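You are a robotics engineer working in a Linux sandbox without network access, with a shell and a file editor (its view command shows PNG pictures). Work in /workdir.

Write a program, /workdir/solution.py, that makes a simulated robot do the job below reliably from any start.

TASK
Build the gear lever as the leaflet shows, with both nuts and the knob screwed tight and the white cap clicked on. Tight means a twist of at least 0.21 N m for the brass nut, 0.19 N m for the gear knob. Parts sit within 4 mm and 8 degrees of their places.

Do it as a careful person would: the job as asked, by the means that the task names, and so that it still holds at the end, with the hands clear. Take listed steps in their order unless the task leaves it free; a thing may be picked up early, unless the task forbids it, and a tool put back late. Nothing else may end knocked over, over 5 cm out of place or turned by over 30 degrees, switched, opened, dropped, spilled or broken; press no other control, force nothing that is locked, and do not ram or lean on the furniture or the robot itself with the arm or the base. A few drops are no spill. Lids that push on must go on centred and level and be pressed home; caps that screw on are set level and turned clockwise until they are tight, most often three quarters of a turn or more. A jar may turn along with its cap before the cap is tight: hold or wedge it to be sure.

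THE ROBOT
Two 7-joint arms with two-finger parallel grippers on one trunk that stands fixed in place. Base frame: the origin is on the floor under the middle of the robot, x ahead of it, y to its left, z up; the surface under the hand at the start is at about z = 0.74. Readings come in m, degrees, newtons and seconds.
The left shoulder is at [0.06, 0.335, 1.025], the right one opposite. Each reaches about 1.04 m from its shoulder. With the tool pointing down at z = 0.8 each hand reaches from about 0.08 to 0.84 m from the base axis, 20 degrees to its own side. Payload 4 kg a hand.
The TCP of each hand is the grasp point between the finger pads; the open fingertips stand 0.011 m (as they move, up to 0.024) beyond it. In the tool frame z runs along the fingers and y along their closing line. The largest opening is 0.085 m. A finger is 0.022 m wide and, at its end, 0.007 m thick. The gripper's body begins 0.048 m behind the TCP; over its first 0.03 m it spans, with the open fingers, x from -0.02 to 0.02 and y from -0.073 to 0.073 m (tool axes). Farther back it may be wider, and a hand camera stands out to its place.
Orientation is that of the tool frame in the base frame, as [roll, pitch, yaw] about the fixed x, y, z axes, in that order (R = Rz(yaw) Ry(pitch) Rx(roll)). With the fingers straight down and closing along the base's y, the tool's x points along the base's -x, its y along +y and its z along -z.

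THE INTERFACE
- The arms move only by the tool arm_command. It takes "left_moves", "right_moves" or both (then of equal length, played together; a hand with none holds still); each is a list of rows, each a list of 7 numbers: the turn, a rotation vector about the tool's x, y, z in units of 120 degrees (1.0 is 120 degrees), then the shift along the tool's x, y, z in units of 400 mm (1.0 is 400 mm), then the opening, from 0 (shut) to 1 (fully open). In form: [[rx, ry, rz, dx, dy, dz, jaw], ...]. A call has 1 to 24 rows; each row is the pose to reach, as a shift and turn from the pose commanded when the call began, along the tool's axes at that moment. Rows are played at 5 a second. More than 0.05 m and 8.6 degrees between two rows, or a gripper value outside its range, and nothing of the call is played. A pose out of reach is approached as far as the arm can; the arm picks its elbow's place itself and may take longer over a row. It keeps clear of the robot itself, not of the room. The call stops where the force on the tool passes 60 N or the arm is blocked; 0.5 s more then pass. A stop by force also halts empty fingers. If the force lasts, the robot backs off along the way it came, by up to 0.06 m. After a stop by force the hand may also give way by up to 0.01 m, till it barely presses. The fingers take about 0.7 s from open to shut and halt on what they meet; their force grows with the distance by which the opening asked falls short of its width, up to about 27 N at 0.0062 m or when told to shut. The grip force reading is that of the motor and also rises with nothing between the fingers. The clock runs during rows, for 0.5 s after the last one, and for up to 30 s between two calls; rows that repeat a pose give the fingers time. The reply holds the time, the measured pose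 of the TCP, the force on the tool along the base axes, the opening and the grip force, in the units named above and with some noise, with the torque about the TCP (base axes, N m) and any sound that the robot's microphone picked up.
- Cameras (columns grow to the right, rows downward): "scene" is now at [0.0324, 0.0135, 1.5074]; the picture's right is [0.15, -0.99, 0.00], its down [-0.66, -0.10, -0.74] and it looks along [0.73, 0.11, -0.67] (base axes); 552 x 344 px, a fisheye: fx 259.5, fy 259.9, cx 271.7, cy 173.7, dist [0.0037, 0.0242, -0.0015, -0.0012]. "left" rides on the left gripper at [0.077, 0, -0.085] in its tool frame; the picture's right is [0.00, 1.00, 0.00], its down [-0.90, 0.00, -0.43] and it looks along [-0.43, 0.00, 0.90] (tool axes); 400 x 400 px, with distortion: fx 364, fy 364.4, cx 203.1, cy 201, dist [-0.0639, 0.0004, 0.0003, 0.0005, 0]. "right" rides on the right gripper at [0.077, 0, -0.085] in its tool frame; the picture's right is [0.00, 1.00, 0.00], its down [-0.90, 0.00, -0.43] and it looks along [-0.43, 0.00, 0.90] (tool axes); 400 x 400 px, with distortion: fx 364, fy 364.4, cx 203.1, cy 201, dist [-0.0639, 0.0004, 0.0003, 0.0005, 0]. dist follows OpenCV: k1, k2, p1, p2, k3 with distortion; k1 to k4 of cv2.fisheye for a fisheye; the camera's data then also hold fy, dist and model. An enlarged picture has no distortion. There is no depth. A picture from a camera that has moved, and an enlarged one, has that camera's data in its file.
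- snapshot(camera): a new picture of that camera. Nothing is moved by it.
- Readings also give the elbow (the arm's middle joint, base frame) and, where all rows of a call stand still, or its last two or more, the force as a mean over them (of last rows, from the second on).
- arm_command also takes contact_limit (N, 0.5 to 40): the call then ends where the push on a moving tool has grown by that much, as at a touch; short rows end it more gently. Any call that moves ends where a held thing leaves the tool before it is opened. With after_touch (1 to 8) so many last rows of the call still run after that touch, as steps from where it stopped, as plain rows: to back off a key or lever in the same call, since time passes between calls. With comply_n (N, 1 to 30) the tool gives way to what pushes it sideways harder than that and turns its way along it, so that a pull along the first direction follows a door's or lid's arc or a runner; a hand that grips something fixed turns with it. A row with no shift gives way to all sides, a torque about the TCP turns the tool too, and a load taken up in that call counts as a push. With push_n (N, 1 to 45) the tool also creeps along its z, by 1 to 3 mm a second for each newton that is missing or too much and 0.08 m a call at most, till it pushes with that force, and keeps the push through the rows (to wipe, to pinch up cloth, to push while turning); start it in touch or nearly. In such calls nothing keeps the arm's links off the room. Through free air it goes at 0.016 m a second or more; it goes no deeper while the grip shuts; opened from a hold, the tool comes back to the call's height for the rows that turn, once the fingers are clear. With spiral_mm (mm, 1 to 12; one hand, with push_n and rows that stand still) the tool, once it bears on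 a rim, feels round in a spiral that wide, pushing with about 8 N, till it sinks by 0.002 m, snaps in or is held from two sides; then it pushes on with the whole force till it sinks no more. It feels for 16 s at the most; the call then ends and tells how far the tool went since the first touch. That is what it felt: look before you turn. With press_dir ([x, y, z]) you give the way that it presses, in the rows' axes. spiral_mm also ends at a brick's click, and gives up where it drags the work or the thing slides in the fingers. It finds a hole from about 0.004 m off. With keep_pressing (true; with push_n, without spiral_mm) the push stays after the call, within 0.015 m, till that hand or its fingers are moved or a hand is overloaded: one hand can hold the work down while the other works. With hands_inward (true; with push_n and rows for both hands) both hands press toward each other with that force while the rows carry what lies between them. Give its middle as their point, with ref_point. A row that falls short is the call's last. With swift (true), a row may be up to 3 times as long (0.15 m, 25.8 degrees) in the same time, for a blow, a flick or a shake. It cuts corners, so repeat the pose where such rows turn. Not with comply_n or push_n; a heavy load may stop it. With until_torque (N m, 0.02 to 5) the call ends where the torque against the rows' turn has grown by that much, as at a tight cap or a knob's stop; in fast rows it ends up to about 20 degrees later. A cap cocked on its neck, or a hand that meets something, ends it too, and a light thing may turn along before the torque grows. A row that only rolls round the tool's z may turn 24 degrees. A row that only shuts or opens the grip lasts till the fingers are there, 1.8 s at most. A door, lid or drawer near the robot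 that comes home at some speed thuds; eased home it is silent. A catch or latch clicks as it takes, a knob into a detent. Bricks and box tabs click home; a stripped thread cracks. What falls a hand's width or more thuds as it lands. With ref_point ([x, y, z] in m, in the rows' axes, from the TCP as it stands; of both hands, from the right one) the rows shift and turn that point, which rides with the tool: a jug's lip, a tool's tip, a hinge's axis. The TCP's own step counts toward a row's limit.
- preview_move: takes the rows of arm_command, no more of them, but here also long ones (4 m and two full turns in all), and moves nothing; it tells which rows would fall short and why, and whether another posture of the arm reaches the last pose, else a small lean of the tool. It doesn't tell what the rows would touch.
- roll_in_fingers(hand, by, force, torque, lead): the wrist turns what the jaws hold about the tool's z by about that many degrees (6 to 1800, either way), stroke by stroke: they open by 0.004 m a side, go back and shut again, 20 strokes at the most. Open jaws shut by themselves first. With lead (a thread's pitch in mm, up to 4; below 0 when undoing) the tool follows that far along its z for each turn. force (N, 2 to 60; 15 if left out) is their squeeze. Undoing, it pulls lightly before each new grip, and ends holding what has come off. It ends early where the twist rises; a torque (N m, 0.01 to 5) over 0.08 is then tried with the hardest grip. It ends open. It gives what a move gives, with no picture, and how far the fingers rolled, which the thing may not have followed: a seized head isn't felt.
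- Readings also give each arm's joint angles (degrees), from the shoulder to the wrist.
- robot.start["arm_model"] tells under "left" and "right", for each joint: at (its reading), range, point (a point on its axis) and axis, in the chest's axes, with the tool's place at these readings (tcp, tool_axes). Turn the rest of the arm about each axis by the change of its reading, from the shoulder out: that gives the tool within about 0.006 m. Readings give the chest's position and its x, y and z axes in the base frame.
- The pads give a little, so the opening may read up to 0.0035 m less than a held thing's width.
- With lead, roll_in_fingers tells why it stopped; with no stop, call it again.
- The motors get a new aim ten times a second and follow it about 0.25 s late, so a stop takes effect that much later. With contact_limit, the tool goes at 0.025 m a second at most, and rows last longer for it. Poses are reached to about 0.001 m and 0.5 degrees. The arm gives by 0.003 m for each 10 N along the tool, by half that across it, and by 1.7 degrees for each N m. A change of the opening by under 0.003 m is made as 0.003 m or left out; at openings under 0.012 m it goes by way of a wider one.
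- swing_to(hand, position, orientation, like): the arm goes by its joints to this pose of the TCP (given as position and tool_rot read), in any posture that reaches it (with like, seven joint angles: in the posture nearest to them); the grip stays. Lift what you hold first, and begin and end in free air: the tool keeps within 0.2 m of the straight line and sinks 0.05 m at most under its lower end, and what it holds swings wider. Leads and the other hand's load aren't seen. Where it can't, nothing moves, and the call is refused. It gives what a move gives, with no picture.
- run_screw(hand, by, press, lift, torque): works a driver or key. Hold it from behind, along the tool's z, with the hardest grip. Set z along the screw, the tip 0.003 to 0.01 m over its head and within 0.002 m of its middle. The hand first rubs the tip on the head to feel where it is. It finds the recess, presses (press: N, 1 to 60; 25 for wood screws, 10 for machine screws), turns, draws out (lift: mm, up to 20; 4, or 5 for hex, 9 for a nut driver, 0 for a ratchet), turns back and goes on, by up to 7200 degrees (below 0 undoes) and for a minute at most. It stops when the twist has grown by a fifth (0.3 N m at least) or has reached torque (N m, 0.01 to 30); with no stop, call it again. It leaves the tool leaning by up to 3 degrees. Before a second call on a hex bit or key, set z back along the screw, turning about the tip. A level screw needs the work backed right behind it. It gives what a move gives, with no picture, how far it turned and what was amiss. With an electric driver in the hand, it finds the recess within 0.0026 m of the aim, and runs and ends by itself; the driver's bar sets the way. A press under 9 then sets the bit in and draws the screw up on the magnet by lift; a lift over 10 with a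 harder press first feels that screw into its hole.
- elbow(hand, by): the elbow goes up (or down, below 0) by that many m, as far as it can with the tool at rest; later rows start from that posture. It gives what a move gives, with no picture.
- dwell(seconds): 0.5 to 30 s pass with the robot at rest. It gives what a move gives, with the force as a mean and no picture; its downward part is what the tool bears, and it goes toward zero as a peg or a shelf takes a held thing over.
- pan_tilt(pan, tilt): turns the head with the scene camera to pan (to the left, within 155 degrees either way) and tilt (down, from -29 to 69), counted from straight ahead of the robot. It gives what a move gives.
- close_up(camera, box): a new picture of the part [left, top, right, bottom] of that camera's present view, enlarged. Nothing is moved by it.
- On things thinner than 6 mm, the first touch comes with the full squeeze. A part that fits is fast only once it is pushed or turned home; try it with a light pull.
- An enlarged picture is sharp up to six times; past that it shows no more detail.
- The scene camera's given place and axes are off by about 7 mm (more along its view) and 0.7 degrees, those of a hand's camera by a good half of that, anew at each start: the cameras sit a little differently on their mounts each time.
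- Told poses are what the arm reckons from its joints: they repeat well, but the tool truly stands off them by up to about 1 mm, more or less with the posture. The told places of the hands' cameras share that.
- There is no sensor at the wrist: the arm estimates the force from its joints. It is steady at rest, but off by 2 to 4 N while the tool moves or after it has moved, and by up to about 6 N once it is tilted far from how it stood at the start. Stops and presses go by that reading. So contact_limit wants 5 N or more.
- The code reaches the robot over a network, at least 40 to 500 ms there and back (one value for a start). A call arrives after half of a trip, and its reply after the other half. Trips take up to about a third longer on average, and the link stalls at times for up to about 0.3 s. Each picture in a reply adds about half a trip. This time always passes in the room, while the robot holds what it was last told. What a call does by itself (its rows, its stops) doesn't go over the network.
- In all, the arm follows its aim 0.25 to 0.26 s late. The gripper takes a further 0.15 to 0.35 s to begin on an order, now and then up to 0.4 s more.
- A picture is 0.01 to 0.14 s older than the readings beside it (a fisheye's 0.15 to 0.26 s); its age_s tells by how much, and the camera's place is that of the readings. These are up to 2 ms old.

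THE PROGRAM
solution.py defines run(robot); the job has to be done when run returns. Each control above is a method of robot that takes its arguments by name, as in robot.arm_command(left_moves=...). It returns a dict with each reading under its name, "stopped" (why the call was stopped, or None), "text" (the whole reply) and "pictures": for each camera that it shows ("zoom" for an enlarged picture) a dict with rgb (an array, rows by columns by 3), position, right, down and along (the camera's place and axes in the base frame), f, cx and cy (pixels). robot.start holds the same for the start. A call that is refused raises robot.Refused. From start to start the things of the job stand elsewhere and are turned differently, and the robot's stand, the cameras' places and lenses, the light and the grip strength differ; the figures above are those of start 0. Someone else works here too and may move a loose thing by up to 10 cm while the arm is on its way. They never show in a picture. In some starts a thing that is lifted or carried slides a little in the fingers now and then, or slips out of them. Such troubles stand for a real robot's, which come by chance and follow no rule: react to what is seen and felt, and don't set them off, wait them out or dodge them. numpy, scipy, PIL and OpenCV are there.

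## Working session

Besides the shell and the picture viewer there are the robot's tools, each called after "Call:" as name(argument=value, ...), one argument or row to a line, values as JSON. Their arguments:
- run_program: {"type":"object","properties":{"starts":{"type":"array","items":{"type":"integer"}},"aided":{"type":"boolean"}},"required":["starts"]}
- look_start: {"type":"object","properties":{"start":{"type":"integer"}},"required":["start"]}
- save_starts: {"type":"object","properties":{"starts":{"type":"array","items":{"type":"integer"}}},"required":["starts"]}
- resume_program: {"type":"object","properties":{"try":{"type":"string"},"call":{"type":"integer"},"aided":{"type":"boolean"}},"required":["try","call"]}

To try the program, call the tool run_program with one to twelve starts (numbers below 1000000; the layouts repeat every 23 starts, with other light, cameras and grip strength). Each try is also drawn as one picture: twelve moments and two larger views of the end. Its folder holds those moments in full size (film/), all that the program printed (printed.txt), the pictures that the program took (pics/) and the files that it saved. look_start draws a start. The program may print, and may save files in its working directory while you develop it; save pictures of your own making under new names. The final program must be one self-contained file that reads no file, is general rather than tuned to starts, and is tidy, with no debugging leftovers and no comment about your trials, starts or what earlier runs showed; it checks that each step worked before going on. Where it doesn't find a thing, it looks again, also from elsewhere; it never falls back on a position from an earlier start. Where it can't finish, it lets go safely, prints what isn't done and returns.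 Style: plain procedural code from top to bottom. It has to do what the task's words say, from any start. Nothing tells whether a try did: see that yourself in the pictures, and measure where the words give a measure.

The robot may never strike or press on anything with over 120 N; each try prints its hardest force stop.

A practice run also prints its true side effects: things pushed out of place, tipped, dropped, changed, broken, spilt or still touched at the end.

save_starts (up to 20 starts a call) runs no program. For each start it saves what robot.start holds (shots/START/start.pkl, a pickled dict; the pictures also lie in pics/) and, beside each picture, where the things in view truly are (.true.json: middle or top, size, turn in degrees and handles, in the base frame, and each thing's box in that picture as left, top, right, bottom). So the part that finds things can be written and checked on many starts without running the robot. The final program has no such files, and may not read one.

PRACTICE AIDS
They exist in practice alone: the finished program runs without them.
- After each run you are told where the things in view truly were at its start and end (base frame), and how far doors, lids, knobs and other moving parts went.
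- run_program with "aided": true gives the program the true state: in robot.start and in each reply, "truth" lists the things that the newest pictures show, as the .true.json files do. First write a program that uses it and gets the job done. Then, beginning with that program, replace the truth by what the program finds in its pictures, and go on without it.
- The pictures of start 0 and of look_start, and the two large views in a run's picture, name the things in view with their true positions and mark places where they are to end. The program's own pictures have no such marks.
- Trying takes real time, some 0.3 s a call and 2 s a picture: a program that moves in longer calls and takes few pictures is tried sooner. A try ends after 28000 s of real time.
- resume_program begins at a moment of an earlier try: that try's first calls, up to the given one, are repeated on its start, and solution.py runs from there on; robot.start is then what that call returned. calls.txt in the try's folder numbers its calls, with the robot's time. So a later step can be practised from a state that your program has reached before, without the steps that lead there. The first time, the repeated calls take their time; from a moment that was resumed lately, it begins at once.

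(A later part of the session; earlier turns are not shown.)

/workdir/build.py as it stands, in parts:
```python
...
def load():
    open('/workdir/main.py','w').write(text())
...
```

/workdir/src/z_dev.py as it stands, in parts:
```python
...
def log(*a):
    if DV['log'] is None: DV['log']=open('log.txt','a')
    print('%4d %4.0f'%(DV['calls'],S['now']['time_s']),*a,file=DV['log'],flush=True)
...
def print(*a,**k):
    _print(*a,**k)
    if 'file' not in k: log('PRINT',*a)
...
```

```bash
cd /workdir; grep -n "STEP\|twists\|PRINT" runs/023_start4/log.txt | cut -c1-260 | head -70
```

```text
6:  66   86 STEP 0 cream seat cpu 148
25:  98  164 STEP 1 lever cpu 154
36: 116  192 PRINT Trouble: the left hand was stopped: stopped in row 4 (left hand): the held thing left the tool; the commanded pose is now the measured one.
62: 204  338 PRINT Trouble: the left hand was stopped: stopped in row 5 (left hand): the held thing left the tool; the commanded pose is now the measured one.
128: 351  563 STEP 2 blue seat cpu 286
150: 382  613 STEP 3 cushion cpu 290
174: 419  671 STEP 4 spacer cpu 294
187: 439  713 PRINT Trouble: the left hand was stopped: stopped in row 4 (left hand): the held thing left the tool; the commanded pose is now the measured one.
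215: 488  804 STEP 5 spacer cpu 302
259: 591  962 STEP 6 plate cpu 377
274: 612  997 PRINT Trouble: the left hand was stopped: stopped in row 6 (left hand): the held thing left the tool; the commanded pose is now the measured one.
304: 705 1157 STEP 7 nut cpu 444
326: 856 1442   twists 0.14 0.17 0.02 -0.03 0.02 0.00 0.02 0.01 0.03 0.02 -0.01 -0.07 -0.03 0.02 -0.04 -0.16 -0.03 -0.04 -0.04 0.02 -0.03 -0.03 0.02 -0.17 -0.12 0.14 -0.05 0.12 -0.05 -0.03 0.01 0.01 -0.10 0.13 0.12 0.10 0.07 w 0.0281
328: 857 1442 PRINT Trouble: the nut does not get tight.
333: 924 1559   twists 0.03 0.10 0.13 0.19 -0.02 -0.03 0.11 0.08 0.12 -0.06 0.15 0.20 0.10 0.15 0.17 0.30 0.30 w 0.0281
335: 925 1559 STEP 8 nut cpu 451
359:1081 1834   twists 0.07 -0.04 0.07 0.06 -0.02 -0.02 0.05 0.02 -0.03 0.01 0.03 0.09 0.01 0.03 -0.01 -0.04 -0.14 0.00 -0.03 -0.09 -0.14 -0.03 -0.02 0.02 0.09 0.04 -0.02 0.01 0.01 -0.05 0.00 0.26 0.00 0.00 0.07 0.05 0.12 w 0.0281
361:1082 1834 PRINT Trouble: the nut does not get tight.
366:1205 2058   twists 0.16 0.15 0.03 0.10 -0.04 -0.02 0.04 0.01 0.11 -0.09 0.05 0.05 0.08 0.12 0.01 0.07 0.12 0.02 0.00 0.02 -0.03 0.07 -0.14 -0.04 -0.10 -0.11 0.10 0.04 0.14 -0.07 0.22 -0.09 -0.11 -0.01 -0.06 0.16 0.05 w 0.0278
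368:1206 2058 PRINT Trouble: the nut does not get tight.
373:1327 2284   twists -0.01 -0.14 -0.04 -0.08 0.00 -0.05 0.00 -0.10 -0.03 0.04 0.12 -0.06 -0.17 0.06 0.01 -0.03 -0.16 0.08 -0.14 0.04 0.02 0.01 0.07 0.05 -0.02 0.06 -0.09 0.01 0.03 -0.13 -0.03 0.14 0.02 0.06 -0.01 -0.04 -0.24 w 0.0281
375:1328 2284 PRINT Trouble: the nut does not get tight.
380:1451 2502   twists 0.08 0.09 -0.01 -0.03 -0.08 0.10 0.00 0.15 0.17 0.00 0.21 -0.12 0.01 0.10 -0.06 0.01 0.06 0.12 -0.11 -0.12 0.10 -0.01 -0.04 0.19 0.04 0.08 -0.13 0.06 0.02 0.19 0.04 -0.06 0.11 -0.03 0.13 0.03 0.01 w 0.0281
382:1452 2502 PRINT Trouble: the nut does not get tight.
387:1591 2733   twists 0.10 0.06 -0.03 -0.10 0.02 0.11 0.12 0.04 0.05 -0.03 0.00 0.02 0.06 0.01 -0.02 0.07 0.00 0.02 0.12 0.14 0.08 0.01 -0.13 -0.01 0.11 -0.03 0.01 0.00 0.09 0.03 -0.04 0.07 0.22 0.06 -0.02 -0.08 -0.06 w 0.0281
389:1592 2733 PRINT Trouble: the nut does not get tight.
394:1728 2966   twists 0.16 -0.06 0.00 0.06 0.00 0.15 0.09 0.05 0.10 0.00 0.09 0.05 0.11 0.11 -0.05 0.01 0.18 0.01 0.04 -0.01 0.00 0.07 0.12 0.15 0.07 0.01 0.06 0.07 0.09 0.01 0.15 0.02 0.05 0.04 0.00 0.08 0.17 w 0.0281
396:1729 2966 PRINT Trouble: the nut does not get tight.
401:1830 3153   twists 0.12 0.17 -0.04 0.01 0.10 -0.16 -0.08 0.00 0.27 -0.12 0.05 0.18 -0.06 -0.18 0.19 0.23 0.10 0.04 0.09 0.04 0.08 -0.13 0.28 -0.02 0.09 0.07 -0.04 -0.01 0.28 0.14 0.27 w 0.0281
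403:1831 3153 STEP 9 boot cpu 470
428:1867 3236 STEP 10 collar cpu 479
435:1885 3264 PRINT Trouble: the fingers missed the collar.
461:1967 3370 STEP 11 spring cpu 508
480:1999 3416 STEP 12 knob cpu 512
504:2099 3633   twists -0.01 0.01 0.01 0.05 0.04 0.02 -0.11 0.00 0.01 -0.03 0.02 0.19 0.39 0.27 0.35 w 0.0422
506:2100 3633 STEP 13 cap cpu 518
535:2143 3694 PRINT Trouble: the right hand fell short of its aim.
543:2152 3705 PRINT Trouble: the right hand fell short of its aim.
551:2158 3713 PRINT Trouble: the right hand fell short of its aim.
559:2167 3724 PRINT Trouble: the right hand fell short of its aim.
567:2176 3735 PRINT Trouble: the right hand fell short of its aim.
575:2185 3746 PRINT Trouble: the right hand fell short of its aim.
583:2194 3757 PRINT Trouble: the right hand fell short of its aim.
591:2203 3768 PRINT Trouble: the right hand fell short of its aim.
592:2203 3768 PRINT Given up, as it went wrong again and again. Not done: cap.
```

```bash
cd /workdir; python3 - <<'E'
import pickle,glob
for s in (4,5,7,11):
    fs=sorted(glob.glob(f'runs/023_start{s}/fits/*.pkl'))
    last=None
    print('start',s)
    for f in fs:
        d=pickle.load(open(f,'rb'))
        n=[(t['centre'],t['yaw'],{k:v for k,v in t.items() if k not in('name','centre','yaw','box','size','tilt','top')}) for t in d['truth'] if t['name']=='brass nut' and t['centre'][2]>0.8]
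        if n and n!=last: print(f[-7:-4],d['who'],d['name'],n); last=n
    if s==5: break
E
grep -n "took nut\|took knob" runs/023_start*/log.txt | cut -c1-120
```

```text
start 4
125 measure_grip nut [([0.564, -0.296, 0.803], -49.0, {'foot_top_z': [0.795, 0.81]})]
128 measure_grip nut [([0.642, -0.084, 0.918], -172.0, {'foot_top_z': [0.91, 0.926]})]
132 shows nut [([0.676, -0.076, 0.842], 98.0, {'foot_top_z': [0.835, 0.85]})]
134 shows nut [([0.677, -0.076, 0.835], 168.0, {'foot_top_z': [0.827, 0.843]})]
136 shows nut [([0.677, -0.076, 0.835], 164.0, {'foot_top_z': [0.827, 0.842]})]
139 measure_grip nut [([0.677, -0.076, 0.835], 164.0, {'foot_top_z': [0.827, 0.842]}), ([0.676, -0.227, 0.802], -177.0, {'foot_top_z': [0.795, 0.81]})]
142 measure_grip nut [([0.677, -0.076, 0.835], 164.0, {'foot_top_z': [0.827, 0.842]}), ([0.547, -0.035, 0.876], -131.0, {'foot_top_z': [0.868, 0.883]})]
145 find_housing housing [([0.677, -0.076, 0.835], 164.0, {'foot_top_z': [0.827, 0.842]}), ([0.547, -0.035, 0.876], -131.0, {'foot_top_z': [0.868, 0.884]})]
146 shows nut [([0.677, -0.076, 0.835], 164.0, {'foot_top_z': [0.827, 0.842]}), ([0.582, -0.024, 0.842], 139.0, {'foot_top_z': [0.835, 0.85]})]
148 shows nut [([0.677, -0.076, 0.835], 164.0, {'foot_top_z': [0.827, 0.842]}), ([0.582, -0.024, 0.835], -152.0, {'foot_top_z': [0.827, 0.842]})]
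150 shows nut [([0.676, -0.075, 0.835], 164.0, {'foot_top_z': [0.827, 0.842]}), ([0.582, -0.023, 0.835], -157.0, {'foot_top_z': [0.827, 0.842]})]
152 shows nut [([0.676, -0.075, 0.835], 164.0, {'foot_top_z': [0.827, 0.842]}), ([0.582, -0.022, 0.835], -160.0, {'foot_top_z': [0.827, 0.842]})]
154 shows nut [([0.675, -0.075, 0.835], 164.0, {'foot_top_z': [0.827, 0.842]}), ([0.582, -0.021, 0.835], -163.0, {'foot_top_z': [0.827, 0.842]})]
156 shows nut [([0.675, -0.075, 0.835], 164.0, {'foot_top_z': [0.827, 0.842]}), ([0.581, -0.021, 0.835], -164.0, {'foot_top_z': [0.827, 0.842]})]
158 shows nut [([0.674, -0.075, 0.835], 164.0, {'foot_top_z': [0.827, 0.842]}), ([0.581, -0.02, 0.835], -166.0, {'foot_top_z': [0.827, 0.842]})]
160 shows nut [([0.674, -0.074, 0.835], 164.0, {'foot_top_z': [0.827, 0.842]}), ([0.58, -0.02, 0.835], -167.0, {'foot_top_z': [0.827, 0.842]})]
start 5
081 measure_grip nut [([0.597, -0.086, 0.803], 61.0, {'foot_top_z': [0.795, 0.81]})]
084 measure_grip nut [([0.65, 0.038, 0.922], 6.0, {'foot_top_z': [0.914, 0.929]})]
088 shows nut [([0.684, 0.05, 0.842], -85.0, {'foot_top_z': [0.835, 0.85]})]
090 shows nut [([0.684, 0.05, 0.835], -20.0, {'foot_top_z': [0.827, 0.842]})]
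093 measure_grip nut [([0.763, -0.17, 0.802], -153.0, {'foot_top_z': [0.794, 0.809]}), ([0.684, 0.05, 0.835], -20.0, {'foot_top_z': [0.827, 0.842]})]
096 measure_grip nut [([0.557, 0.075, 0.876], -85.0, {'foot_top_z': [0.868, 0.884]}), ([0.684, 0.05, 0.835], -20.0, {'foot_top_z': [0.827, 0.842]})]
099 find_housing housing [([0.557, 0.075, 0.876], -85.0, {'foot_top_z': [0.868, 0.883]}), ([0.684, 0.05, 0.835], -20.0, {'foot_top_z': [0.827, 0.842]})]
100 shows nut [([0.585, 0.094, 0.842], -174.0, {'foot_top_z': [0.835, 0.85]}), ([0.684, 0.05, 0.835], -20.0, {'foot_top_z': [0.827, 0.842]})]
102 shows nut [([0.585, 0.094, 0.835], -112.0, {'foot_top_z': [0.827, 0.842]}), ([0.684, 0.05, 0.835], -21.0, {'foot_top_z': [0.827, 0.842]})]
103 refind boot [([0.684, 0.05, 0.835], -21.0, {'foot_top_z': [0.827, 0.842]})]
111 find_housing housing [([0.585, 0.094, 0.835], -112.0, {'foot_top_z': [0.827, 0.842]}), ([0.684, 0.05, 0.835], -21.0, {'foot_top_z': [0.827, 0.842]})]
114 refind collar [([0.684, 0.05, 0.835], -21.0, {'foot_top_z': [0.827, 0.842]})]
122 measure_grip collar [([0.585, 0.094, 0.835], -112.0, {'foot_top_z': [0.827, 0.842]}), ([0.684, 0.05, 0.835], -21.0, {'foot_top_z': [0.827, 0.842]})]
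128 refind spring [([0.684, 0.05, 0.835], -21.0, {'foot_top_z': [0.827, 0.842]})]
133 measure_grip spring [([0.585, 0.094, 0.835], -112.0, {'foot_top_z': [0.827, 0.842]}), ([0.684, 0.05, 0.835], -21.0, {'foot_top_z': [0.827, 0.842]})]
138 measure_grip spring [([0.585, 0.094, 0.835], -112.0, {'foot_top_z': [0.827, 0.842]}), ([0.684, 0.05, 0.835], -20.0, {'foot_top_z': [0.827, 0.842]})]
147 measure_grip spring [([0.684, 0.05, 0.835], -20.0, {'foot_top_z': [0.827, 0.842]})]
150 measure_grip spring [([0.585, 0.094, 0.835], -112.0, {'foot_top_z': [0.827, 0.842]}), ([0.684, 0.05, 0.835], -20.0, {'foot_top_z': [0.827, 0.842]})]
156 refind knob [([0.684, 0.05, 0.835], -20.0, {'foot_top_z': [0.827, 0.842]})]
164 find_housing housing [([0.585, 0.094, 0.835], -112.0, {'foot_top_z': [0.827, 0.842]}), ([0.684, 0.05, 0.835], -20.0, {'foot_top_z': [0.827, 0.842]})]
168 shows knob [([0.585, 0.094, 0.835], -112.0, {'foot_top_z': [0.827, 0.842]}), ([0.684, 0.05, 0.835], -21.0, {'foot_top_z': [0.827, 0.842]})]
169 refind cap [([0.684, 0.05, 0.835], -21.0, {'foot_top_z': [0.827, 0.842]})]
runs/023_start1/log.txt:223: 475  893   took nut w 28.1 29.0 [-0.2, 1.3, 0.3]
runs/023_start1/log.txt:260: 696 1320   took nut w 27.7 29.3 [-1.1, 2.6, 1.2]
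runs/023_start11/log.txt:184: 410  807   took nut w 27.5 33.7 [-2.2, 1.5, 3.0]
runs/023_start11/log.txt:230: 896 1771   took nut w 28.1 33.7 [-0.7, 0.5, 2.0]
runs/023_start2/log.txt:183: 353  608   took nut w 27.6 31.6 [-0.5, 0.5, -0.7]
runs/023_start2/log.txt:203: 378  680   took nut w 27.9 31.8 [-0.2, 0.3, 0.5]
runs/023_start2/log.txt:265: 442  784   took nut w 27.6 31.8 [0.2, 1.0, 0.3]
runs/023_start2/log.txt:285: 474  862   took nut w 27.9 31.6 [-0.5, -1.0, -0.3]
runs/023_start2/log.txt:319: 523  970   took nut w 27.6 32.0 [0.3, -0.1, 1.4]
runs/023_start2/log.txt:336: 549 1032   took nut w 27.9 31.6 [0.3, -0.9, 0.4]
runs/023_start2/log.txt:350: 572 1080   took nut w 27.6 31.9 [0.4, 1.6, -0.2]
runs/023_start2/log.txt:367: 599 1152   took nut w 27.9 32.2 [-1.1, -0.4, 2.5]
runs/023_start2/log.txt:394: 639 1258   took nut w 27.9 32.1 [0.8, -0.1, -1.1]
runs/023_start2/log.txt:413: 669 1327   took nut w 27.9 31.7 [-0.8, 0.0, -0.6]
runs/023_start2/log.txt:427: 693 1373   took nut w 27.9 32.2 [-0.3, -0.8, 1.2]
runs/023_start2/log.txt:442: 717 1416   took nut w 27.9 31.8 [0.1, -0.5, -0.1]
runs/023_start2/log.txt:459: 742 1471   took nut w 27.6 31.4 [-0.1, 0.4, -0.8]
runs/023_start2/log.txt:477: 776 1556   took nut w 27.6 31.7 [0.5, -1.6, -0.6]
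runs/023_start2/log.txt:496: 808 1631   took nut w 27.6 31.9 [0.0, -1.7, 0.0]
runs/023_start2/log.txt:509: 829 1674   took nut w 27.9 32.5 [-1.4, -0.2, 0.6]
runs/023_start2/log.txt:524: 852 1717   took nut w 27.9 31.4 [-0.3, -0.9, -0.1]
runs/023_start2/log.txt:538: 873 1760   took nut w 27.9 32.1 [-0.4, -0.6, -0.4]
runs/023_start2/log.txt:551: 894 1795   took nut w 27.9 31.4 [-0.2, -1.0, -1.0]
runs/023_start2/log.txt:592: 946 1911   took nut w 27.9 31.7 [0.0, 1.3, -0.6]
runs/023_start2/log.txt:611: 977 1979   took nut w 27.9 31.8 [-0.9, -0.6, 0.8]
runs/023_start2/log.txt:624: 998 2014   took nut w 27.6 31.7 [0.0, 0.3, 0.6]
runs/023_start2/log.txt:643:1030 2102   took nut w 27.6 31.8 [-0.2, -0.2, -1.0]
runs/023_start2/log.txt:658:1055 2148   took nut w 27.6 31.8 [0.1, 1.2, -1.1]
runs/023_start2/log.txt:673:1079 2215   took nut w 27.6 32.1 [-0.2, -0.5, 0.0]
runs/023_start2/log.txt:689:1103 2262   took nut w 27.6 31.7 [-0.3, 0.3, 0.2]
runs/023_start2/log.txt:707:1137 2344   took nut w 27.9 31.6 [-0.3, 0.2, -0.5]
runs/023_start2/log.txt:720:1158 2380   took nut w 27.9 31.8 [-0.7, 0.2, -0.4]
runs/023_start2/log.txt:744:1189 2448   took nut w 27.9 31.6 [0.1, -0.5, -1.6]
runs/023_start2/log.txt:760:1217 2518   took nut w 27.9 31.6 [0.6, -0.3, -0.7]
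runs/023_start2/log.txt:772:1238 2555   took nut w 27.9 32.2 [-0.4, 0.1, -1.7]
runs/023_start2/log.txt:788:1264 2611   took nut w 27.9 31.4 [-0.3, -0.8, -0.3]
runs/023_start2/log.txt:802:1289 2656   took nut w 27.6 32.3 [-0.8, 0.0, 0.5]
runs/023_start2/log.txt:822:1321 2736   took nut w 27.6 31.5 [0.4, 0.7, 2.4]
runs/023_start4/log.txt:310: 723 1195   took nut w 27.8 27.4 [0.3, -0.2, 0.9]
runs/023_start4/log.txt:343: 942 1589   took nut w 28.1 28.1 [1.5, -0.1, -1.6]
runs/023_start4/log.txt:487:2017 3452   took knob w 42.9 27.9 [1.2, 0.7, 0.3]
runs/023_start5/log.txt:164: 338  593   took nut w 27.9 35.7 [-0.9, 0.3, 1.1]
runs/023_start5/log.txt:188: 489  880   took nut w 27.9 35.7 [0.0, -1.1, 0.8]
runs/023_start5/log.txt:328: 828 1508   took knob w 42.5 35.6 [-1.4, -0.1, 1.9]
runs/023_start7/log.txt:188: 362  695   took nut w 27.9 30.7 [-0.9, 0.9, 0.9]
runs/023_start7/log.txt:222: 640 1214   took nut w 27.9 31.4 [0.7, 1.8, 1.3]
```

```bash
cd /workdir; cat runs/012_start5/printed.txt | cut -c1-250 | head -60; cat runs/012_start5/solution.py | head -60
```

```text
0 y-48 0.07 0.05 0.07 1.3 1.1 [(0.842, -11.0, 0)]  []
1 y-49 0.0 -0.01 -0.01 0.8 -0.4 [(0.842, -108.0, 0)]  []
2 y-48 -0.11 -0.1 -0.03 -0.9 -0.8 [(0.842, 156.0, 0)]  []
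3 y-49 0.03 0.02 0.15 0.9 0.2 [(0.841, 59.0, 0)]  []
4 y-49 0.16 0.17 0.11 0.3 0.2 [(0.841, -37.0, 0)]  []
5 y-48 0.12 0.13 0.04 -0.4 -1.3 [(0.841, -134.0, 0)]  []
6 y-49 0.2 0.2 0.16 1.2 0.3 [(0.84, 130.0, 0)]  []
7 y-48 0.15 0.13 0.0 0.7 -0.4 [(0.84, 34.0, 0)]  []
8 y-48 0.0 0.02 0.01 0.0 -1.4 [(0.84, -63.0, 0)]  []
9 y-49 0.11 0.08 0.07 -0.8 -1.2 [(0.839, -159.0, 0)]  []
10 y-48 0.07 0.12 0.0 -1.2 -1.6 [(0.839, 105.0, 0)]  []
11 y-49 0.01 0.02 -0.01 0.2 -1.0 [(0.839, 9.0, 0)]  []
12 y-49 0.1 0.1 0.11 -0.7 0.0 [(0.838, -88.0, 0)]  []
13 y-48 0.14 0.15 0.16 -0.4 -0.8 [(0.838, 176.0, 0)]  []
14 y-49 -0.06 -0.05 -0.06 -2.0 -1.9 [(0.838, 79.0, 0)]  []
15 y-49 0.06 0.06 0.14 -0.3 -1.6 [(0.837, -17.0, 0)]  []
16 y-48 0.06 0.05 0.04 -1.3 -1.0 [(0.837, -113.0, 0)]  []
17 y-48 -0.06 -0.05 -0.01 0.2 -0.7 [(0.837, 150.0, 0)]  []
18 y-48 0.0 0.0 0.06 -0.1 -0.4 [(0.836, 54.0, 0)]  []
19 y-49 -0.1 -0.11 -0.05 -0.9 -0.8 [(0.836, -43.0, 0)]  []
20 y-48 0.09 0.06 0.08 0.5 -0.4 [(0.836, -139.0, 0)]  []
21 y-48 -0.11 -0.13 -0.01 0.4 -0.3 [(0.835, 125.0, 0)]  []
22 y-48 0.28 0.21 0.1 -0.1 -1.6 [(0.835, 29.0, 0)]  []
23 y-48 0.34 0.18 -0.02 0.0 -0.1 [(0.835, 15.0, 0)]  []
24 y-48 0.49 0.42 0.09 -0.8 -0.5 [(0.835, 14.0, 0)]  []
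25 y-48 0.36 0.24 0.12 -0.4 -1.0 [(0.835, 13.0, 0)]  []
26 y-48 0.47 0.39 0.12 -0.6 -0.1 [(0.835, 12.0, 0)]  []
27 y-48 0.46 0.3 0.24 -0.7 -0.5 [(0.835, 12.0, 0)]  []
28 y-48 0.3 0.26 0.1 0.6 0.1 [(0.835, 11.0, 0)]  []
29 y-48 0.35 0.24 0.03 -0.5 -0.8 [(0.835, 11.0, 0)]  []
import sys
sys.path.insert(0,'/workdir')
from dv import *
def tr(name): return [(t['centre'][2],t['yaw'],t['tilt']) for t in S['truth'].get(name,[]) if t['centre'][0]>0.66]
def run(robot):
    init(robot); H,S['mount'],T=pickle.load(open('/workdir/state2.pkl','rb')); h='left'; S['jaw'][h]=0
    hy=np.degrees(np.arctan2(H[1][1,0],H[1][0,0]))
    p,R=tcp(h); p=p.copy()
    def roll(by,step,dz=0,**o):
        n=int(np.ceil(abs(by)/step)); return call('arm_command',left_moves=[[0,0,by*t/120,0,0,dz*t/0.4,S['jaw'][h]] for t in np.arange(1,n+1)/n],**o)
    by=48; stops=0
    for k in range(30):
        r=roll(by,16,until_torque=0.7 if stops<2 else 3); t1=r['left_torque'][2]; s=r['stopped']; f1=r['left_contact_force'][2]
        t2=call('dwell',seconds=0.5)['left_torque'][2]
        y=np.degrees(np.arctan2(*tcp(h)[1][1::-1,0]))-hy
        r2=jaws(h,0.036) if 0 else call('arm_command',left_moves=[[0,0,0,0,0,0,0.036/0.085]]); S['jaw'][h]=0.036/0.085; t3=r2['left_torque'][2]
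        look(h,p-[0,0,0.02],0.07); print(k,'y%.0f'%y,t1,t2,t3,f1,r2['left_contact_force'][2],tr('nut'),(s or '')[:18],[l for l in r['text'].split('\n') if 'sound' in l or 'hear' in l])
        stops+=bool(s) or t2-t3<-0.3 or t2-t3>0.3
        if stops>4: break
        roll(y-48,20); move(h,p-[0,0,min(0.007,0.0003*k)],tool_axes(hy+48)); by=96; jaws(h,0)
```

```bash
cd /workdir; grep -h "  work" runs/023_start{4,5,7,11,1}/log.txt | awk '!s[$4 $6 $8 $9]++' | cut -c1-150 | head -30; grep -n "twists" runs/023_start{7,11,1}/log.txt | python3 -c "
import sys,numpy as np
for l in sys.stdin:
    p=l.split('twists'); v=np.array([float(x) for x in p[1].split(' w ')[0].split()]); print(p[0][9:].replace('/log.txt',''),len(v),'first22 %.2f rest %.2f'%(v[:22].mean(),v[23:].mean() if len(v)>23 else np.nan))"; sed -n 352,360p runs/023_start4/log.txt | cut -c1-220; sed -n 506,545p runs/023_start4/log.txt | cut -c1-330
```

```text
 743 1223   work right sweep 90 lean 0 [22.9 58.1  2.1 41.3 -1.9 80.5 -5.1]
 863 1449   work right sweep 90 lean 0 [19.7 58.8 -8.2 40.6  7.  80.9 -8.8]
 960 1615   work left sweep 90 lean 0 [ 34.   51.6   0.   55.3  -0.2  73.1 -49.8]
2040 3486   work right sweep 180 lean 0 [ 20.6  50.6 -17.2  42.2  13.   88.2  72.8]
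2140 3689   work right sweep 0 lean 0 [ 22.9  50.5 -11.   41.8   8.6  88.5  44.9]
 851 1541   work left sweep 180 lean 0 [ 29.9  49.1  16.7  44.3 -12.3  88.  -69.2]
 386  734   work right sweep 90 lean 0 [  4.4  45.6 -21.4  71.3  16.3  66.  120.8]
 496  927   work right sweep 90 lean 0 [14.2 67.  -2.1 22.1  2.  91.1 -1.4]
 718 1352   work right sweep 90 lean 0 [20.1 51.6 -3.  55.3  2.3 73.  -9.2]
start7:206: 515  984    37 first22 0.04 rest 0.08
start7:213: 623 1188    29 first22 0.10 rest 0.22
start7:241: 790 1505    37 first22 0.02 rest 0.11
start7:248: 928 1763    37 first22 0.06 rest 0.09
start7:255:1058 2013    37 first22 0.11 rest 0.12
start7:262:1122 2136    18 first22 0.20 rest nan
start11:200: 558 1107    37 first22 -0.00 rest 0.04
start11:207: 699 1383    37 first22 0.14 rest 0.17
start11:214: 839 1660    37 first22 0.10 rest 0.09
start11:221: 876 1729    8 first22 0.20 rest nan
start11:246:1047 2079    37 first22 -0.04 rest 0.13
start11:253:1098 2184    14 first22 0.15 rest nan
start1:239: 615 1165    34 first22 0.02 rest 0.14
start1:277: 837 1586    35 first22 -0.01 rest 0.15
 951 1599   feel short 0.0 dz 2.3
 951 1599   lowered True foot [0.3 -0.1 1.3] [-1.0, -0.9, 6.1]
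 955 1605   fit146 shows nut 0.65 moved [0.4 0.4 -0.9] [-0.2 -0.9 -0. ] err[0.7 -0.9 -1.6] tilt 0.9/0
 955 1605  tighten
 958 1612   fit147 find_housing housing 0.58 moved [-2.1 -0.2 -0.0] [-0.  -0.   0.1] err[-0.4 -0.3] yaw 151.2/151.0
 960 1615   work left sweep 90 lean 0 [ 34.   51.6   0.   55.3  -0.2  73.1 -49.8]
 961 1617   feel short 0.0 dz 0.1
1081 1834   twists 0.07 -0.04 0.07 0.06 -0.02 -0.02 0.05 0.02 -0.03 0.01 0.03 0.09 0.01 0.03 -0.01 -0.04 -0.14 0.00 -0.03 -0.09 -0.14 -0.03 -0.02 0.02 0.09 0.04 -0.02 0.01 0.01 -0.05 0.00 0.26 0.00 0.00 0.07 0.05 0.12 w 
1082 1834   fit148 shows nut 0.55 moved [0.1 -0.2 -0.3] [-0.3 -0.7  0. ] err[-0.6 -0.1 -0.7] tilt 0.7/0
2100 3633 STEP 13 cap cpu 518
2101 3636     elbow right {}  [] [627.9 -47.5 981.3] [0.3, 0.6, -1.1]
2102 3637     elbow right {}  [] [628.0 -47.6 981.3] [0.6, 0.4, -0.6]
2106 3643     elbow right {}  [] [618.6 -401.1 846.5] [-0.6, 1.7, -1.3]
2110 3652     elbow right {}  [] [626.4 -396.8 849.0] [1.3, 1.2, -1.2]
2111 3652   fit212 refind cap 0.71 3 views at [641 -370 756] moved [-0 0 -2] err[0.7 -0.1 0.5] tilt 0.0/0
2111 3652  take right cap slant 0 lean 0 tip 2.8 clearance 9
2113 3657   fit213 take cap 0.75 moved [-0.4 -0.3 -0.0] [-0.2 -0.2 -0. ] err[0.1 -0.9 -0.5] tilt 0.2/0
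2118 3663   feel short 0.0 dz 0.2
2119 3665   took cap w 30.0 27.1 [1.5, -0.5, 1.5]
2121 3666   fit214 measure_grip cap 0.70 moved [-0.4 -1.1 0.0] [0. 0. 0.] err[-0.0 -0.6 -0.1] tilt 0.2/1
2121 3666   fit215 measure_grip cap 0.71 moved [-0.6 -1.1 0.4] [ 0.8 -0.1  0. ] err[-0.3 -0.6 0.3] tilt 0.7/1
2121 3666   fit216 measure_grip cap 0.70 moved [-0.6 -1.1 -3.5] [ 0.8 -0.1  0. ] err[-0.3 -0.6 0.4] tilt 0.7/1
2121 3666  seating right 0.1
2123 3670   fit217 measure_grip cap 0.67 moved [0.3 0.1 0.0] [ 0.   0.1 -0. ] err[0.0 -0.1 -0.3] tilt 0.3/1
2123 3670   fit218 measure_grip cap 0.70 moved [0.1 0.1 0.4] [ 0.2  0.5 -0. ] err[-0.2 -0.1 0.1] tilt 0.7/1
2123 3670   fit219 measure_grip cap 0.70 moved [0.1 0.1 -3.5] [ 0.3  0.4 -0. ] err[-0.3 -0.1 0.2] tilt 0.7/1
2124 3670   fit220 find_housing housing 0.51 moved [-0.0 -0.2 -0.0] [-0.  0. -0.] err[1.3 -0.5] yaw 149.8/150.0
2125 3670   fit221 aim knob 0.78 moved [0.0 -1.1 0.0] [-0.5 -0.  -0. ] err[0.8 0.1 0.1] tilt 0.5/0
2131 3678   feel short 0.0 dz 2.1
2131 3678   lowered True foot [-0.3 -1.0 1.1] [-0.2, 0.0, 4.3]
2134 3681   fit222 shows cap 0.77 moved [0.2 -0.7 -1.4] [-0.2  0.  -0. ] err[0.6 -0.4 -0.8] tilt 0.3/0
2134 3681  click
2136 3684   fit223 find_housing housing 0.55 moved [-0.2 0.2 0.0] [ 0.  -0.   0.1] err[1.5 -0.8] yaw 149.8/150.0
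2140 3689   work right sweep 0 lean 0 [ 22.9  50.5 -11.   41.8   8.6  88.5  44.9]
2141 3690   feel short 0.0 dz 2.5
2142 3692     arm_command right {'push_n': 32}  ['heard: snap'] [631.3 -47.2 963.4] [-2.0, -2.3, 32.0]
2143 3694   ARRIVE the right hand fell short of its aim ['glide', 'rise', 'click', 'build_in'] miss [-2 -2 26] [ 1. -0. -0.] from [ 22.5  49.9 -10.9  45.3   8.7  84.3  44.3] to [ 22.7  50.5 -11.   39.5   8.3  90.7  45. ] goal [631 -47 1013] [ 0.02  0.   -1.  ] (array([0.82054376]), array([[24.14942852, 49.82268665, -9.48908686, 
        93.76258595, 44.93193305]]))
2143 3694 PRINT Trouble: the right hand fell short of its aim.
2143 3694  click
2145 3695   fit224 find_housing housing 0.51 moved [-0.1 -0.2 -0.0] [ 0. -0.  0.] err[1.2 -0.9] yaw 149.7/150.0
2149 3700   work right sweep 0 lean 0 [ 22.5  49.8 -11.2  43.    8.4  87.3  45. ]
2150 3701   feel short 0.0 dz 1.4
2151 3703     arm_command right {'push_n': 32}  [] [629.9 -46.9 963.4] [-1.6, -0.9, 32.3]
2152 3705   ARRIVE the right hand fell short of its aim ['glide', 'rise', 'click', 'build_in'] miss [-1 -1 25] [ 1. -1. -0.] from [ 22.7  49.4 -10.8  46.2   8.9  83.7  44. ] to [ 23.   50.4 -10.9  39.7   8.5  90.6  44.7] goal [630 -47 1013] [ 0.03  0.   -1.  ] (array([0.62941104]), array([[24.24399454, 49.2089857 , -9.56982513, 
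        92.84850819, 44.63641049]]))
2152 3705 PRINT Trouble: the right hand fell short of its aim.
2152 3705  click
2154 3706   fit225 find_housing housing 0.55 moved [0.2 -0.2 -0.0] [ 0.  0. -0.] err[1.1 -0.6] yaw 149.8/150.0
```

```bash
cd /workdir; for s in 7 11 5 4 1; do echo == $s; awk '/STEP 9/{f=1} /STEP 10/{f=0} f' runs/023_start$s/log.txt | grep -v "elbow\|find_housing" | head -22 | cut -c1-200 | awk '!/measure_grip/ || ++n%3==0'; done
```

```text
== 7
1123 2136 STEP 9 boot cpu 196
1131 2149   fit118 refind boot 0.53 3 views at [583 -290 766] moved [-0 0 -1] err[-0.5 0.3 0.0] tilt 0.0/0
1131 2149  take right boot slant 0 lean 0 tip 3.0 clearance 9
1135 2163   fit119 take boot 0.46 moved [0.3 -0.1 -0.0] [ 0.3 -1.5  0. ] err[0.1 0.4 -0.0] tilt 1.5/0
1140 2170   feel short 0.0 dz -0.4
1141 2172   took boot w 40.5 30.6 [0.8, 1.2, 3.5]
1143 2174   fit122 measure_grip boot 0.25 moved [-2.9 0.4 -0.5] [ 1.2 -2.6  0.4] err[-2.0 0.2 3.4] tilt 4.3/0
1143 2174  seating right 0.5
1145 2180   fit125 measure_grip boot 0.20 moved [-3.4 0.7 0.9] [ 0.9 -2.6  0.3] err[-3.2 0.8 5.2] tilt 2.7/2
1147 2180   fit128 aim lever 0.40 moved [-0.1 0.7 0.0] [0.3 0.1 0. ] err[0.1 0.8 -0.1] tilt 0.3/0
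1153 2193     arm_command right {'contact_limit': 10} stopped in row 11 (right hand): the force on the tool changed by as much as was asked; the commanded pose now lies on the row's line, as far along
1153 2193   feel short 30.2 dz 30.2
1154 2199     arm_command right {'push_n': 10, 'spiral_mm': 4} stopped in row 2 (right hand): it sank and bears again, or is held from two sides; the commanded pose is now the measured one ['stopped i
1155 2200   feel short 0.0 dz 0.4
1155 2200   lowered True foot [-0.2 2.2 10.1] [1.1, 2.8, 1.5]
1158 2203   fit129 shows boot 0.29 moved [1.1 0.2 -2.7] [-1.5 -1.7 -0.3] err[-3.2 -1.3 6.6] tilt 2.3/2
1165 2224   ARRIVE the right hand fell short of its aim ['reach_for', 'travel', 'look_round', 'in_place', 'check'] miss [11 -74 40] [-45.   8.  61.] from [ 67.1  21.2  17.3 130.3  86.7  38.4 143. ] to
== 11
1099 2184 STEP 9 boot cpu 249
1108 2206   fit119 refind boot 0.53 3 views at [678 -122 763] moved [0 -0 -1] err[1.0 -0.4 -0.2] tilt 17.5/19
1108 2206  take right boot slant 0 lean 18 tip 3.0 clearance 9
1112 2221   fit120 take boot 0.53 moved [0.1 0.5 -0.0] [-0.4 -0.3  0.3] err[0.4 -0.6 0.4] tilt 17.3/19
1115 2227   feel short 0.0 dz 0.7
1116 2229   took boot w 40.0 30.0 [-4.0, 2.5, 6.5]
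1118 2231   fit123 measure_grip boot 0.24 moved [-3.8 -0.4 1.7] [ 0.7 -1.5  0.1] err[-3.4 -1.3 4.8] tilt 15.7/18
1118 2231  seating right 4.8
1120 2237   fit126 measure_grip boot 0.33 moved [1.3 -0.2 -0.1] [-0.9  0.1 -0.9] err[-2.0 -0.7 0.3] tilt 1.4/10
1122 2237   fit129 aim lever 0.56 moved [-0.1 0.2 -0.0] [0.1 0.  0. ] err[1.9 -0.4 0.4] tilt 0.1/0
1128 2252     arm_command right {'contact_limit': 10} stopped in row 12 (right hand): the force on the tool changed by as much as was asked; the commanded pose now lies on the row's line, as far along
1128 2252   feel short 33.8 dz 33.8
1129 2271     arm_command right {'push_n': 10, 'spiral_mm': 4}  [] [607.1 27.3 862.6] [-8.5, 0.5, 9.3]
1130 2272   feel short 0.0 dz -0.9
1130 2272   lowered True foot [-1.0 4.9 8.3] [-9.0, 0.2, 8.2]
1133 2276   fit130 shows boot 0.24 moved [-0.2 -0.5 -1.3] [-2.3  0.7 -0.4] err[-1.9 2.5 8.5] tilt 2.5/0
1141 2301   ARRIVE the left hand fell short of its aim ['reach_for', 'travel', 'look_round', 'in_place', 'check'] miss [49 -81 -28] [  3. -21. -55.] from [ -60.3  -16.1 -101.8  118.8   29.1   32.7 -16
== 5
 614 1104 STEP 9 boot cpu 183
 623 1120   fit103 refind boot 0.51 3 views at [639 -160 766] moved [-0 -0 0] err[-1.0 -1.8 0.0] tilt 0.0/0
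 623 1120  take right boot slant 15 lean 15 tip 5.0 clearance 9
 625 1127   fit104 take boot 0.45 moved [0.2 -0.0 0.0] [ 0.1 -0.9  0. ] err[-1.6 -0.7 -0.5] tilt 0.9/0
 630 1134   feel short 0.0 dz 0.1
 631 1136   took boot w 40.1 35.3 [-0.2, -1.4, 3.5]
 633 1138   fit107 measure_grip boot 0.32 moved [-1.9 -0.0 -0.6] [-0.6 -3.6 -1.2] err[-3.3 -0.7 2.5] tilt 4.5/0
 633 1138  seating right 6.2
 635 1142   fit110 measure_grip boot 0.32 moved [-1.9 0.0 -0.3] [-0.6 -3.4 -1.2] err[-3.3 -1.0 2.8] tilt 3.5/1
 637 1142   fit112 aim lever 0.49 moved [-0.3 0.1 -0.1] [0.  0.1 0. ] err[-0.7 -0.3 -0.2] tilt 0.1/0
 642 1153     arm_command right {'contact_limit': 10} stopped in row 13 (right hand): the force on the tool changed by as much as was asked; the commanded pose now lies on the row's line, as far along
 642 1153   feel short 26.9 dz 26.9
 643 1159     arm_command right {'push_n': 10, 'spiral_mm': 4} stopped in row 2 (right hand): it sank and bears again, or is held from two sides; the commanded pose is now the measured one ['stopped i
 644 1160   feel short 0.0 dz -0.3
 644 1160   lowered True foot [-0.6 1.8 10.5] [-0.5, -1.0, -0.1]
 647 1163   fit113 shows boot 0.45 moved [0.3 -0.5 0.1] [ 1.4 -0.9  0.5] err[-1.2 -0.6 -0.4] tilt 1.7/0
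== 4
1831 3153 STEP 9 boot cpu 470
1840 3171   fit161 refind boot 0.49 3 views at [612 -191 766] moved [-0 0 -0] err[0.7 -0.3 0.0] tilt 0.0/0
1840 3171  take right boot slant 0 lean 0 tip 3.0 clearance 9
1842 3184     swing_to right {}  [] [500.2 -250.4 1040.1] [1.8, 1.0, -0.2]
1844 3187   fit162 take boot 0.44 moved [-0.4 -0.4 -0.0] [ 0.  -1.3  0. ] err[-0.1 -1.1 -0.0] tilt 1.3/0
1849 3194   feel short 0.0 dz -0.4
1850 3196   took boot w 40.7 24.9 [0.9, -1.2, -1.1]
1852 3197   fit165 measure_grip boot 0.24 moved [-3.5 -0.6 1.1] [-0.  -0.5 -0. ] err[-3.2 -1.0 5.0] tilt 1.8/0
1852 3197  seating right 4.1
1854 3202   fit168 measure_grip boot 0.29 moved [1.6 0.1 -0.9] [-0.1 -2.4 -0.1] err[-2.9 -1.0 0.0] tilt 2.3/9
1856 3202   fit172 aim lever 0.56 moved [-0.2 0.0 -0.0] [ 0.   0.1 -0. ] err[1.4 -0.8 0.3] tilt 0.1/0
1862 3214     arm_command right {'contact_limit': 10} stopped in row 14 (right hand): the force on the tool changed by as much as was asked; the commanded pose now lies on the row's line, as far along
1862 3214   feel short 34.4 dz 34.3
1863 3232     arm_command right {'push_n': 10, 'spiral_mm': 4} stopped in row 2 (right hand): it sank and bears again, or is held from two sides; the commanded pose is now the measured one ['stopped i
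1864 3233   feel short 0.0 dz 0.0
1864 3233   lowered True foot [7.3 -5.3 -0.3] [-0.5, 0.1, -3.1]
== 1
 838 1586 STEP 9 boot cpu 300
 846 1598   fit122 refind boot 0.46 3 views at [706 -334 766] moved [0 0 -1] err[0.9 0.9 0.0] tilt 0.0/0
 860 1635   fit123 refind boot 0.44 6 views at [706 -334 766] moved [-0 -0 0] err[0.7 0.8 0.0] tilt 0.0/0
 860 1635  take right boot slant 0 lean 0 tip 3.0 clearance 9
 862 1646   fit124 take boot 0.46 moved [-0.4 0.1 -0.0] [-0.3 -0.7 -0. ] err[0.2 1.0 -0.0] tilt 0.7/0
 867 1654   feel short 0.0 dz -0.9
 868 1656   took boot w 40.3 28.5 [0.5, 3.1, 1.2]
 870 1658   fit127 measure_grip boot 0.29 moved [-4.5 -0.5 3.6] [-0.4  0.8  0. ] err[-4.3 0.3 7.0] tilt 0.8/0
 870 1658  seating right 3.0
 872 1663   fit130 measure_grip boot 0.33 moved [0.6 -0.2 -0.0] [0.  0.  0.2] err[-3.4 -0.1 1.5] tilt 0.2/10
 874 1663   fit134 aim lever 0.53 moved [0.9 -0.4 0.1] [-0.2 -0.4 -0. ] err[1.0 1.0 0.1] tilt 0.5/0
 880 1676     arm_command right {'contact_limit': 10} stopped in row 13 (right hand): the force on the tool changed by as much as was asked; the commanded pose now lies on the row's line, as far along
 880 1676   feel short 32.6 dz 32.6
 881 1682     arm_command right {'push_n': 10, 'spiral_mm': 4} stopped in row 2 (right hand): it sank and bears again, or is held from two sides; the commanded pose is now the measured one ['stopped i
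 882 1683   feel short 0.0 dz 0.7
 882 1683   lowered True foot [1.8 0.0 10.4] [-1.8, 2.8, 1.5]
```

```bash
cd /workdir; for s in 5 4; do echo == $s; awk '/STEP 10/{f=1} /STEP 11/{f=0} f' runs/023_start$s/log.txt | grep -v "elbow\|find_housing" | head -7 | cut -c1-300; done; for s in 5 1; do echo == $s; awk '/STEP 11/{f=1} /STEP 12/{f=0} f' runs/023_start$s/log.txt | grep -v "elbow\|find_housing" | head -48 | sed 's/; the commanded pose.*\] \[\([0-9]*\.[0-9] \)/ [\1/; s/the force on the tool changed by as much as was asked/FORCE/' | cut -c1-170 | awk '!/measure_grip/ || $3!=p {print} {p=($4=="measure_grip")?$3:""}' | awk '{k=$1 $4; if (k==pk && $4=="measure_grip") {last=$0; next} if (last!="") {print last; last=""} if ($4=="measure_grip") last=$0; else print; pk=k}' ; done
```

```text
== 5
 647 1163 STEP 10 collar cpu 192
 655 1177   fit114 refind collar 0.71 3 views at [706 -213 758] moved [-0 1 -1] err[-0.4 -1.1 0.0] tilt 0.0/0
 655 1177  take right collar slant 15 lean 15 tip 8.2 clearance 9
 657 1183   fit115 take collar 0.76 moved [-0.7 -0.2 -0.2] [-0.  -0.5 -0. ] err[-0.2 0.8 -0.1] tilt 0.5/0
 662 1189   feel short 0.0 dz -0.5
 665 1194 PRINT Trouble: the fingers missed the collar.
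 672 1204   fit116 refind collar 0.00 3 views at [706 -213 758] moved [-0 -0 0] err[85.5 23.7 0.0] tilt 0.0/0
== 4
1867 3236 STEP 10 collar cpu 479
1874 3247   fit174 refind collar 0.73 3 views at [653 -306 758] moved [-0 0 -2] err[1.2 -0.2 0.0] tilt 0.0/0
1874 3247  take right collar slant 0 lean 0 tip 8.0 clearance 9
1877 3254   fit175 take collar 0.76 moved [-0.7 0.0 -0.0] [-0.  -0.8  0. ] err[0.2 -0.8 -0.0] tilt 0.8/0
1882 3260   feel short 0.0 dz -0.6
1885 3264 PRINT Trouble: the fingers missed the collar.
1894 3278   fit176 refind collar 0.00 3 views at [653 -307 758] moved [-0 -1 0] err[76.9 -39.8 0.0] tilt 0.0/0
== 5
 747 1311 STEP 11 spring cpu 229
 754 1323   fit128 refind spring 0.58 3 views at [576 -138 759] moved [1 0 1] err[-0.7 -0.7 0.0] tilt 0.0/0
 754 1323  take left spring slant 0 lean 0 tip 3.0 clearance 9
 758 1335   fit129 take spring 0.52 moved [0.9 0.4 -0.0] [ 0.  -0.9  0. ] err[-0.1 0.6 0.0] tilt 0.9/0
 760 1338   feel short 0.0 dz -0.5
 761 1340   took spring w 16.7 36.0 [1.5, 0.3, -1.0]
 763 1341   fit132 measure_grip spring 0.61 moved [-2.7 0.7 -0.2] [-0.2 -5.6 -0.1] err[-2.5 0.4 4.2] tilt 6.4/0
 763 1341  seating left 2.5
 765 1344   fit135 measure_grip spring 0.52 moved [-2.7 -0.2 1.0] [-0.2 -3.7 -0.1] err[-6.7 0.8 9.6] tilt 3.5/3
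 767 1344   fit137 aim lever 0.56 moved [1.2 1.4 0.1] [ 0.6 -0.6  0. ] err[0.0 0.6 -0.0] tilt 0.9/1
 773 1353     arm_command left {'contact_limit': 10} stopped in row 5 (left hand): FORCE [639.4 73.0 935.5] [0.8, 0.6, 0.2]
 773 1353   feel short 28.4 dz 28.3
 774 1370     arm_command left {'push_n': 10, 'spiral_mm': 4}  [] [639.9 73.0 935.5] [-1.0, 1.7, 7.6]
 775 1372     arm_command left {'contact_limit': 10} stopped in row 4 (left hand): FORCE [640.2 73.3 934.0] [0.1, 1.8, -1.0]
 775 1372   feel short 26.8 dz 26.8
 776 1389     arm_command left {'push_n': 10, 'spiral_mm': 4}  [] [640.1 75.2 932.6] [1.4, 1.8, 6.9]
 777 1390     arm_command left {'contact_limit': 10} stopped in row 4 (left hand): FORCE [640.8 75.3 931.7] [0.9, 2.4, -0.3]
 777 1390   feel short 24.5 dz 24.5
 777 1390   lowered False foot [-3.5 -3.1 23.5] [0.9, 2.4, -0.3]
 778 1392 PRINT Trouble: the spring does not go in.
 780 1392   fit141 measure_grip spring 0.56 moved [0.9 0.2 -2.1] [ 0.2 -9.   0.5] err[-4.2 1.2 4.6] tilt 17.0/15
 780 1392  seating left 6.8
 782 1396   fit144 measure_grip spring 0.49 moved [1.4 -0.0 -3.2] [-0.2 -4.8 -0.4] err[-3.5 0.5 4.9] tilt 5.0/2
 784 1396   fit146 aim lever 0.51 moved [0.7 -0.5 0.2] [-0.2 -0.4 -0.1] err[0.9 -0.3 0.3] tilt 0.4/0
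 787 1402     arm_command left {'contact_limit': 10} stopped in row 6 (left hand): FORCE [631.9 72.6 932.6] [0.7, 1.9, 1.8]
 787 1402   feel short 28.2 dz 28.1
 788 1419     arm_command left {'push_n': 10, 'spiral_mm': 4}  [] [632.3 71.7 932.6] [-0.3, 1.9, 7.2]
 789 1421     arm_command left {'contact_limit': 10} stopped in row 3 (left hand): FORCE [633.1 71.6 932.0] [-0.1, 0.8, 1.1]
 789 1421   feel short 27.5 dz 27.5
 790 1438     arm_command left {'push_n': 10, 'spiral_mm': 4}  [] [632.9 72.2 931.9] [0.7, 0.4, 6.7]
 791 1439     arm_command left {'contact_limit': 10} stopped in row 4 (left hand): FORCE [634.7 71.6 931.6] [0.1, 0.4, -0.5]
 791 1439   feel short 27.2 dz 27.1
 791 1439   lowered False foot [-5.3 -1.4 26.3] [0.1, 0.4, -0.5]
 792 1440 PRINT Trouble: the spring does not go in.
 794 1441   fit149 measure_grip spring 0.50 moved [0.2 0.5 -2.5] [-0.6 -6.8 -1.8] err[-3.6 0.7 6.2] tilt 5.9/1
 794 1441  seating left 7.5
== 1
 915 1737 STEP 11 spring cpu 326
 923 1752   fit147 refind spring 0.17 3 views at [581 -457 765] moved [-2 0 8] err[-149.5 -182.1 5.9] tilt 7.2/0
 939 1785   fit148 refind spring 0.18 6 views at [581 -458 763] moved [-0 -1 -2] err[-150.0 -182.6 4.0] tilt 22.5/0
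 939 1785  search
 981 1822 stock ['housing', 'second board', 'first board', 'tray', 'leaflet', 'shirts'] [('knob', '[854 -471 763]'), ('cap', '[699 -445 756]'), ('spring', '[731 -276 757]
 989 1856   fit149 refind spring 0.58 3 views at [732 -275 759] moved [1 1 2] err[0.9 0.5 0.0] tilt 0.0/0
 989 1856  take right spring slant 0 lean 0 tip 3.0 clearance 9
 993 1868   fit150 take spring 0.55 moved [0.1 -0.4 0.0] [ 0.  -0.6  0. ] err[0.2 -1.5 0.0] tilt 0.6/0
 998 1875   feel short 0.0 dz 0.4
 999 1876   took spring w 16.7 28.9 [1.4, 2.5, 1.8]
1001 1878   fit154 measure_grip spring 0.50 moved [-0.8 -0.5 1.4] [-0.  -1.1 -0.1] err[-1.2 -1.1 1.6] tilt 21.7/0
1001 1878  seating right 7.4
1004 1883   fit157 measure_grip spring 0.48 moved [-1.9 -0.5 2.3] [ 0.1 -2.8  0.4] err[-2.8 -0.8 8.6] tilt 2.9/22
1006 1883   fit159 aim lever 0.51 moved [0.4 1.2 0.2] [ 0.5 -0.2  0.2] err[1.9 -0.6 0.7] tilt 0.6/0
1012 1893     arm_command right {'contact_limit': 10} stopped in row 5 (right hand): FORCE [687.3 -127.6 936.8] [1.5, 2.4, -0.3]
1012 1893   feel short 31.7 dz 31.7
1013 1910     arm_command right {'push_n': 10, 'spiral_mm': 4}  [] [688.4 -128.1 936.5] [1.2, 4.3, 6.3]
1014 1912   feel short 0.0 dz -0.7
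1014 1912   lowered True foot [-3.7 1.4 -1.7] [2.9, 3.1, 5.5]
1017 1915   fit160 shows spring 0.35 moved [-2.1 -0.5 -0.3] [ 1.  -1.4  0.4] err[-2.6 252.7 -149.4] tilt 1.8/90
1023 1930   ARRIVE the right hand fell short of its aim ['reach_for', 'travel', 'look_round', 'in_place', 'check'] miss [-1 -63 30] [-33.   6.  34.] from [ 38.9  26.6  -8
        -86.40588572,  64.59895686, 132.53673435]]))
1029 1942   fit161 in_place housing 0.32 moved [-0.5 0.2 0.2] [ 0.  -0.   0.1] err[2.2 -0.1] yaw 148.5/-31.0
1029 1942   fit162 shows spring 0.14 moved [0.7 0.3 -1.9] [ 1.6  0.1 -0.4] err[-297.3 -2.7 -80.6] tilt 1.6/90
1029 1942 PRINT Trouble: the spring does not show in its place.
1035 1958   ARRIVE the right hand fell short of its aim ['reach_for', 'travel', 'look_round', 'in_place', 'fit_part'] miss [-1 -63 29] [-33.   6.  34.] from [ 21.8  30.4 
        -86.42779171,  64.58467334, 132.52470968]]))
1041 1970   fit163 in_place housing 0.37 moved [0.2 0.3 0.1] [-0.  0. -0.] err[2.5 -0.1] yaw 148.5/-31.0
1041 1970   fit164 shows spring 0.14 moved [1.0 0.5 -1.2] [ 0.7  0.1 -0.2] err[-296.7 -1.1 -80.4] tilt 0.8/90
1041 1970  search
1084 2007 stock ['housing', 'second board', 'first board', 'tray', 'leaflet', 'shirts'] [('knob', '[856 -473 759]'), ('cap', '[699 -445 756]'), ('spring', '[826 115 748]'
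1092 2042   fit165 refind spring 0.36 3 views at [824 115 748] moved [-1 0 -0] err[-2.6 0.4 -1.1] tilt 88.5/90
1098 2062   ARRIVE the left hand fell short of its aim ['reach_for', 'travel', 'look_round', 'close_look', 'locate'] miss [49 -50 2] [-44.  -4.  68.] from [ -10.4   54.6 
          69.42089665,   62.49014803, -138.77173765]]))
1110 2088   fit166 refind spring 0.34 6 views at [825 116 747] moved [1 0 -0] err[-2.1 0.7 -1.5] tilt 87.6/90
1110 2088  take left spring slant 120 lean 28 tip 9.0 clearance 9
1112 2094   fit167 take spring 0.41 moved [-0.5 0.2 -0.3] [-0.1  0.1  0.1] err[-3.1 0.4 0.1] tilt 92.3/90
1117 2102   feel short 0.0 dz 0.6
1118 2103   took spring w 16.7 28.9 [-1.0, -0.9, 1.7]
1120 2105   fit170 measure_grip spring 0.63 moved [-2.9 1.1 1.2] [ 0.4  0.6 -4.3] err[-6.3 -0.5 5.0] tilt 91.8/89
1120 2105  seating left 234.9
```

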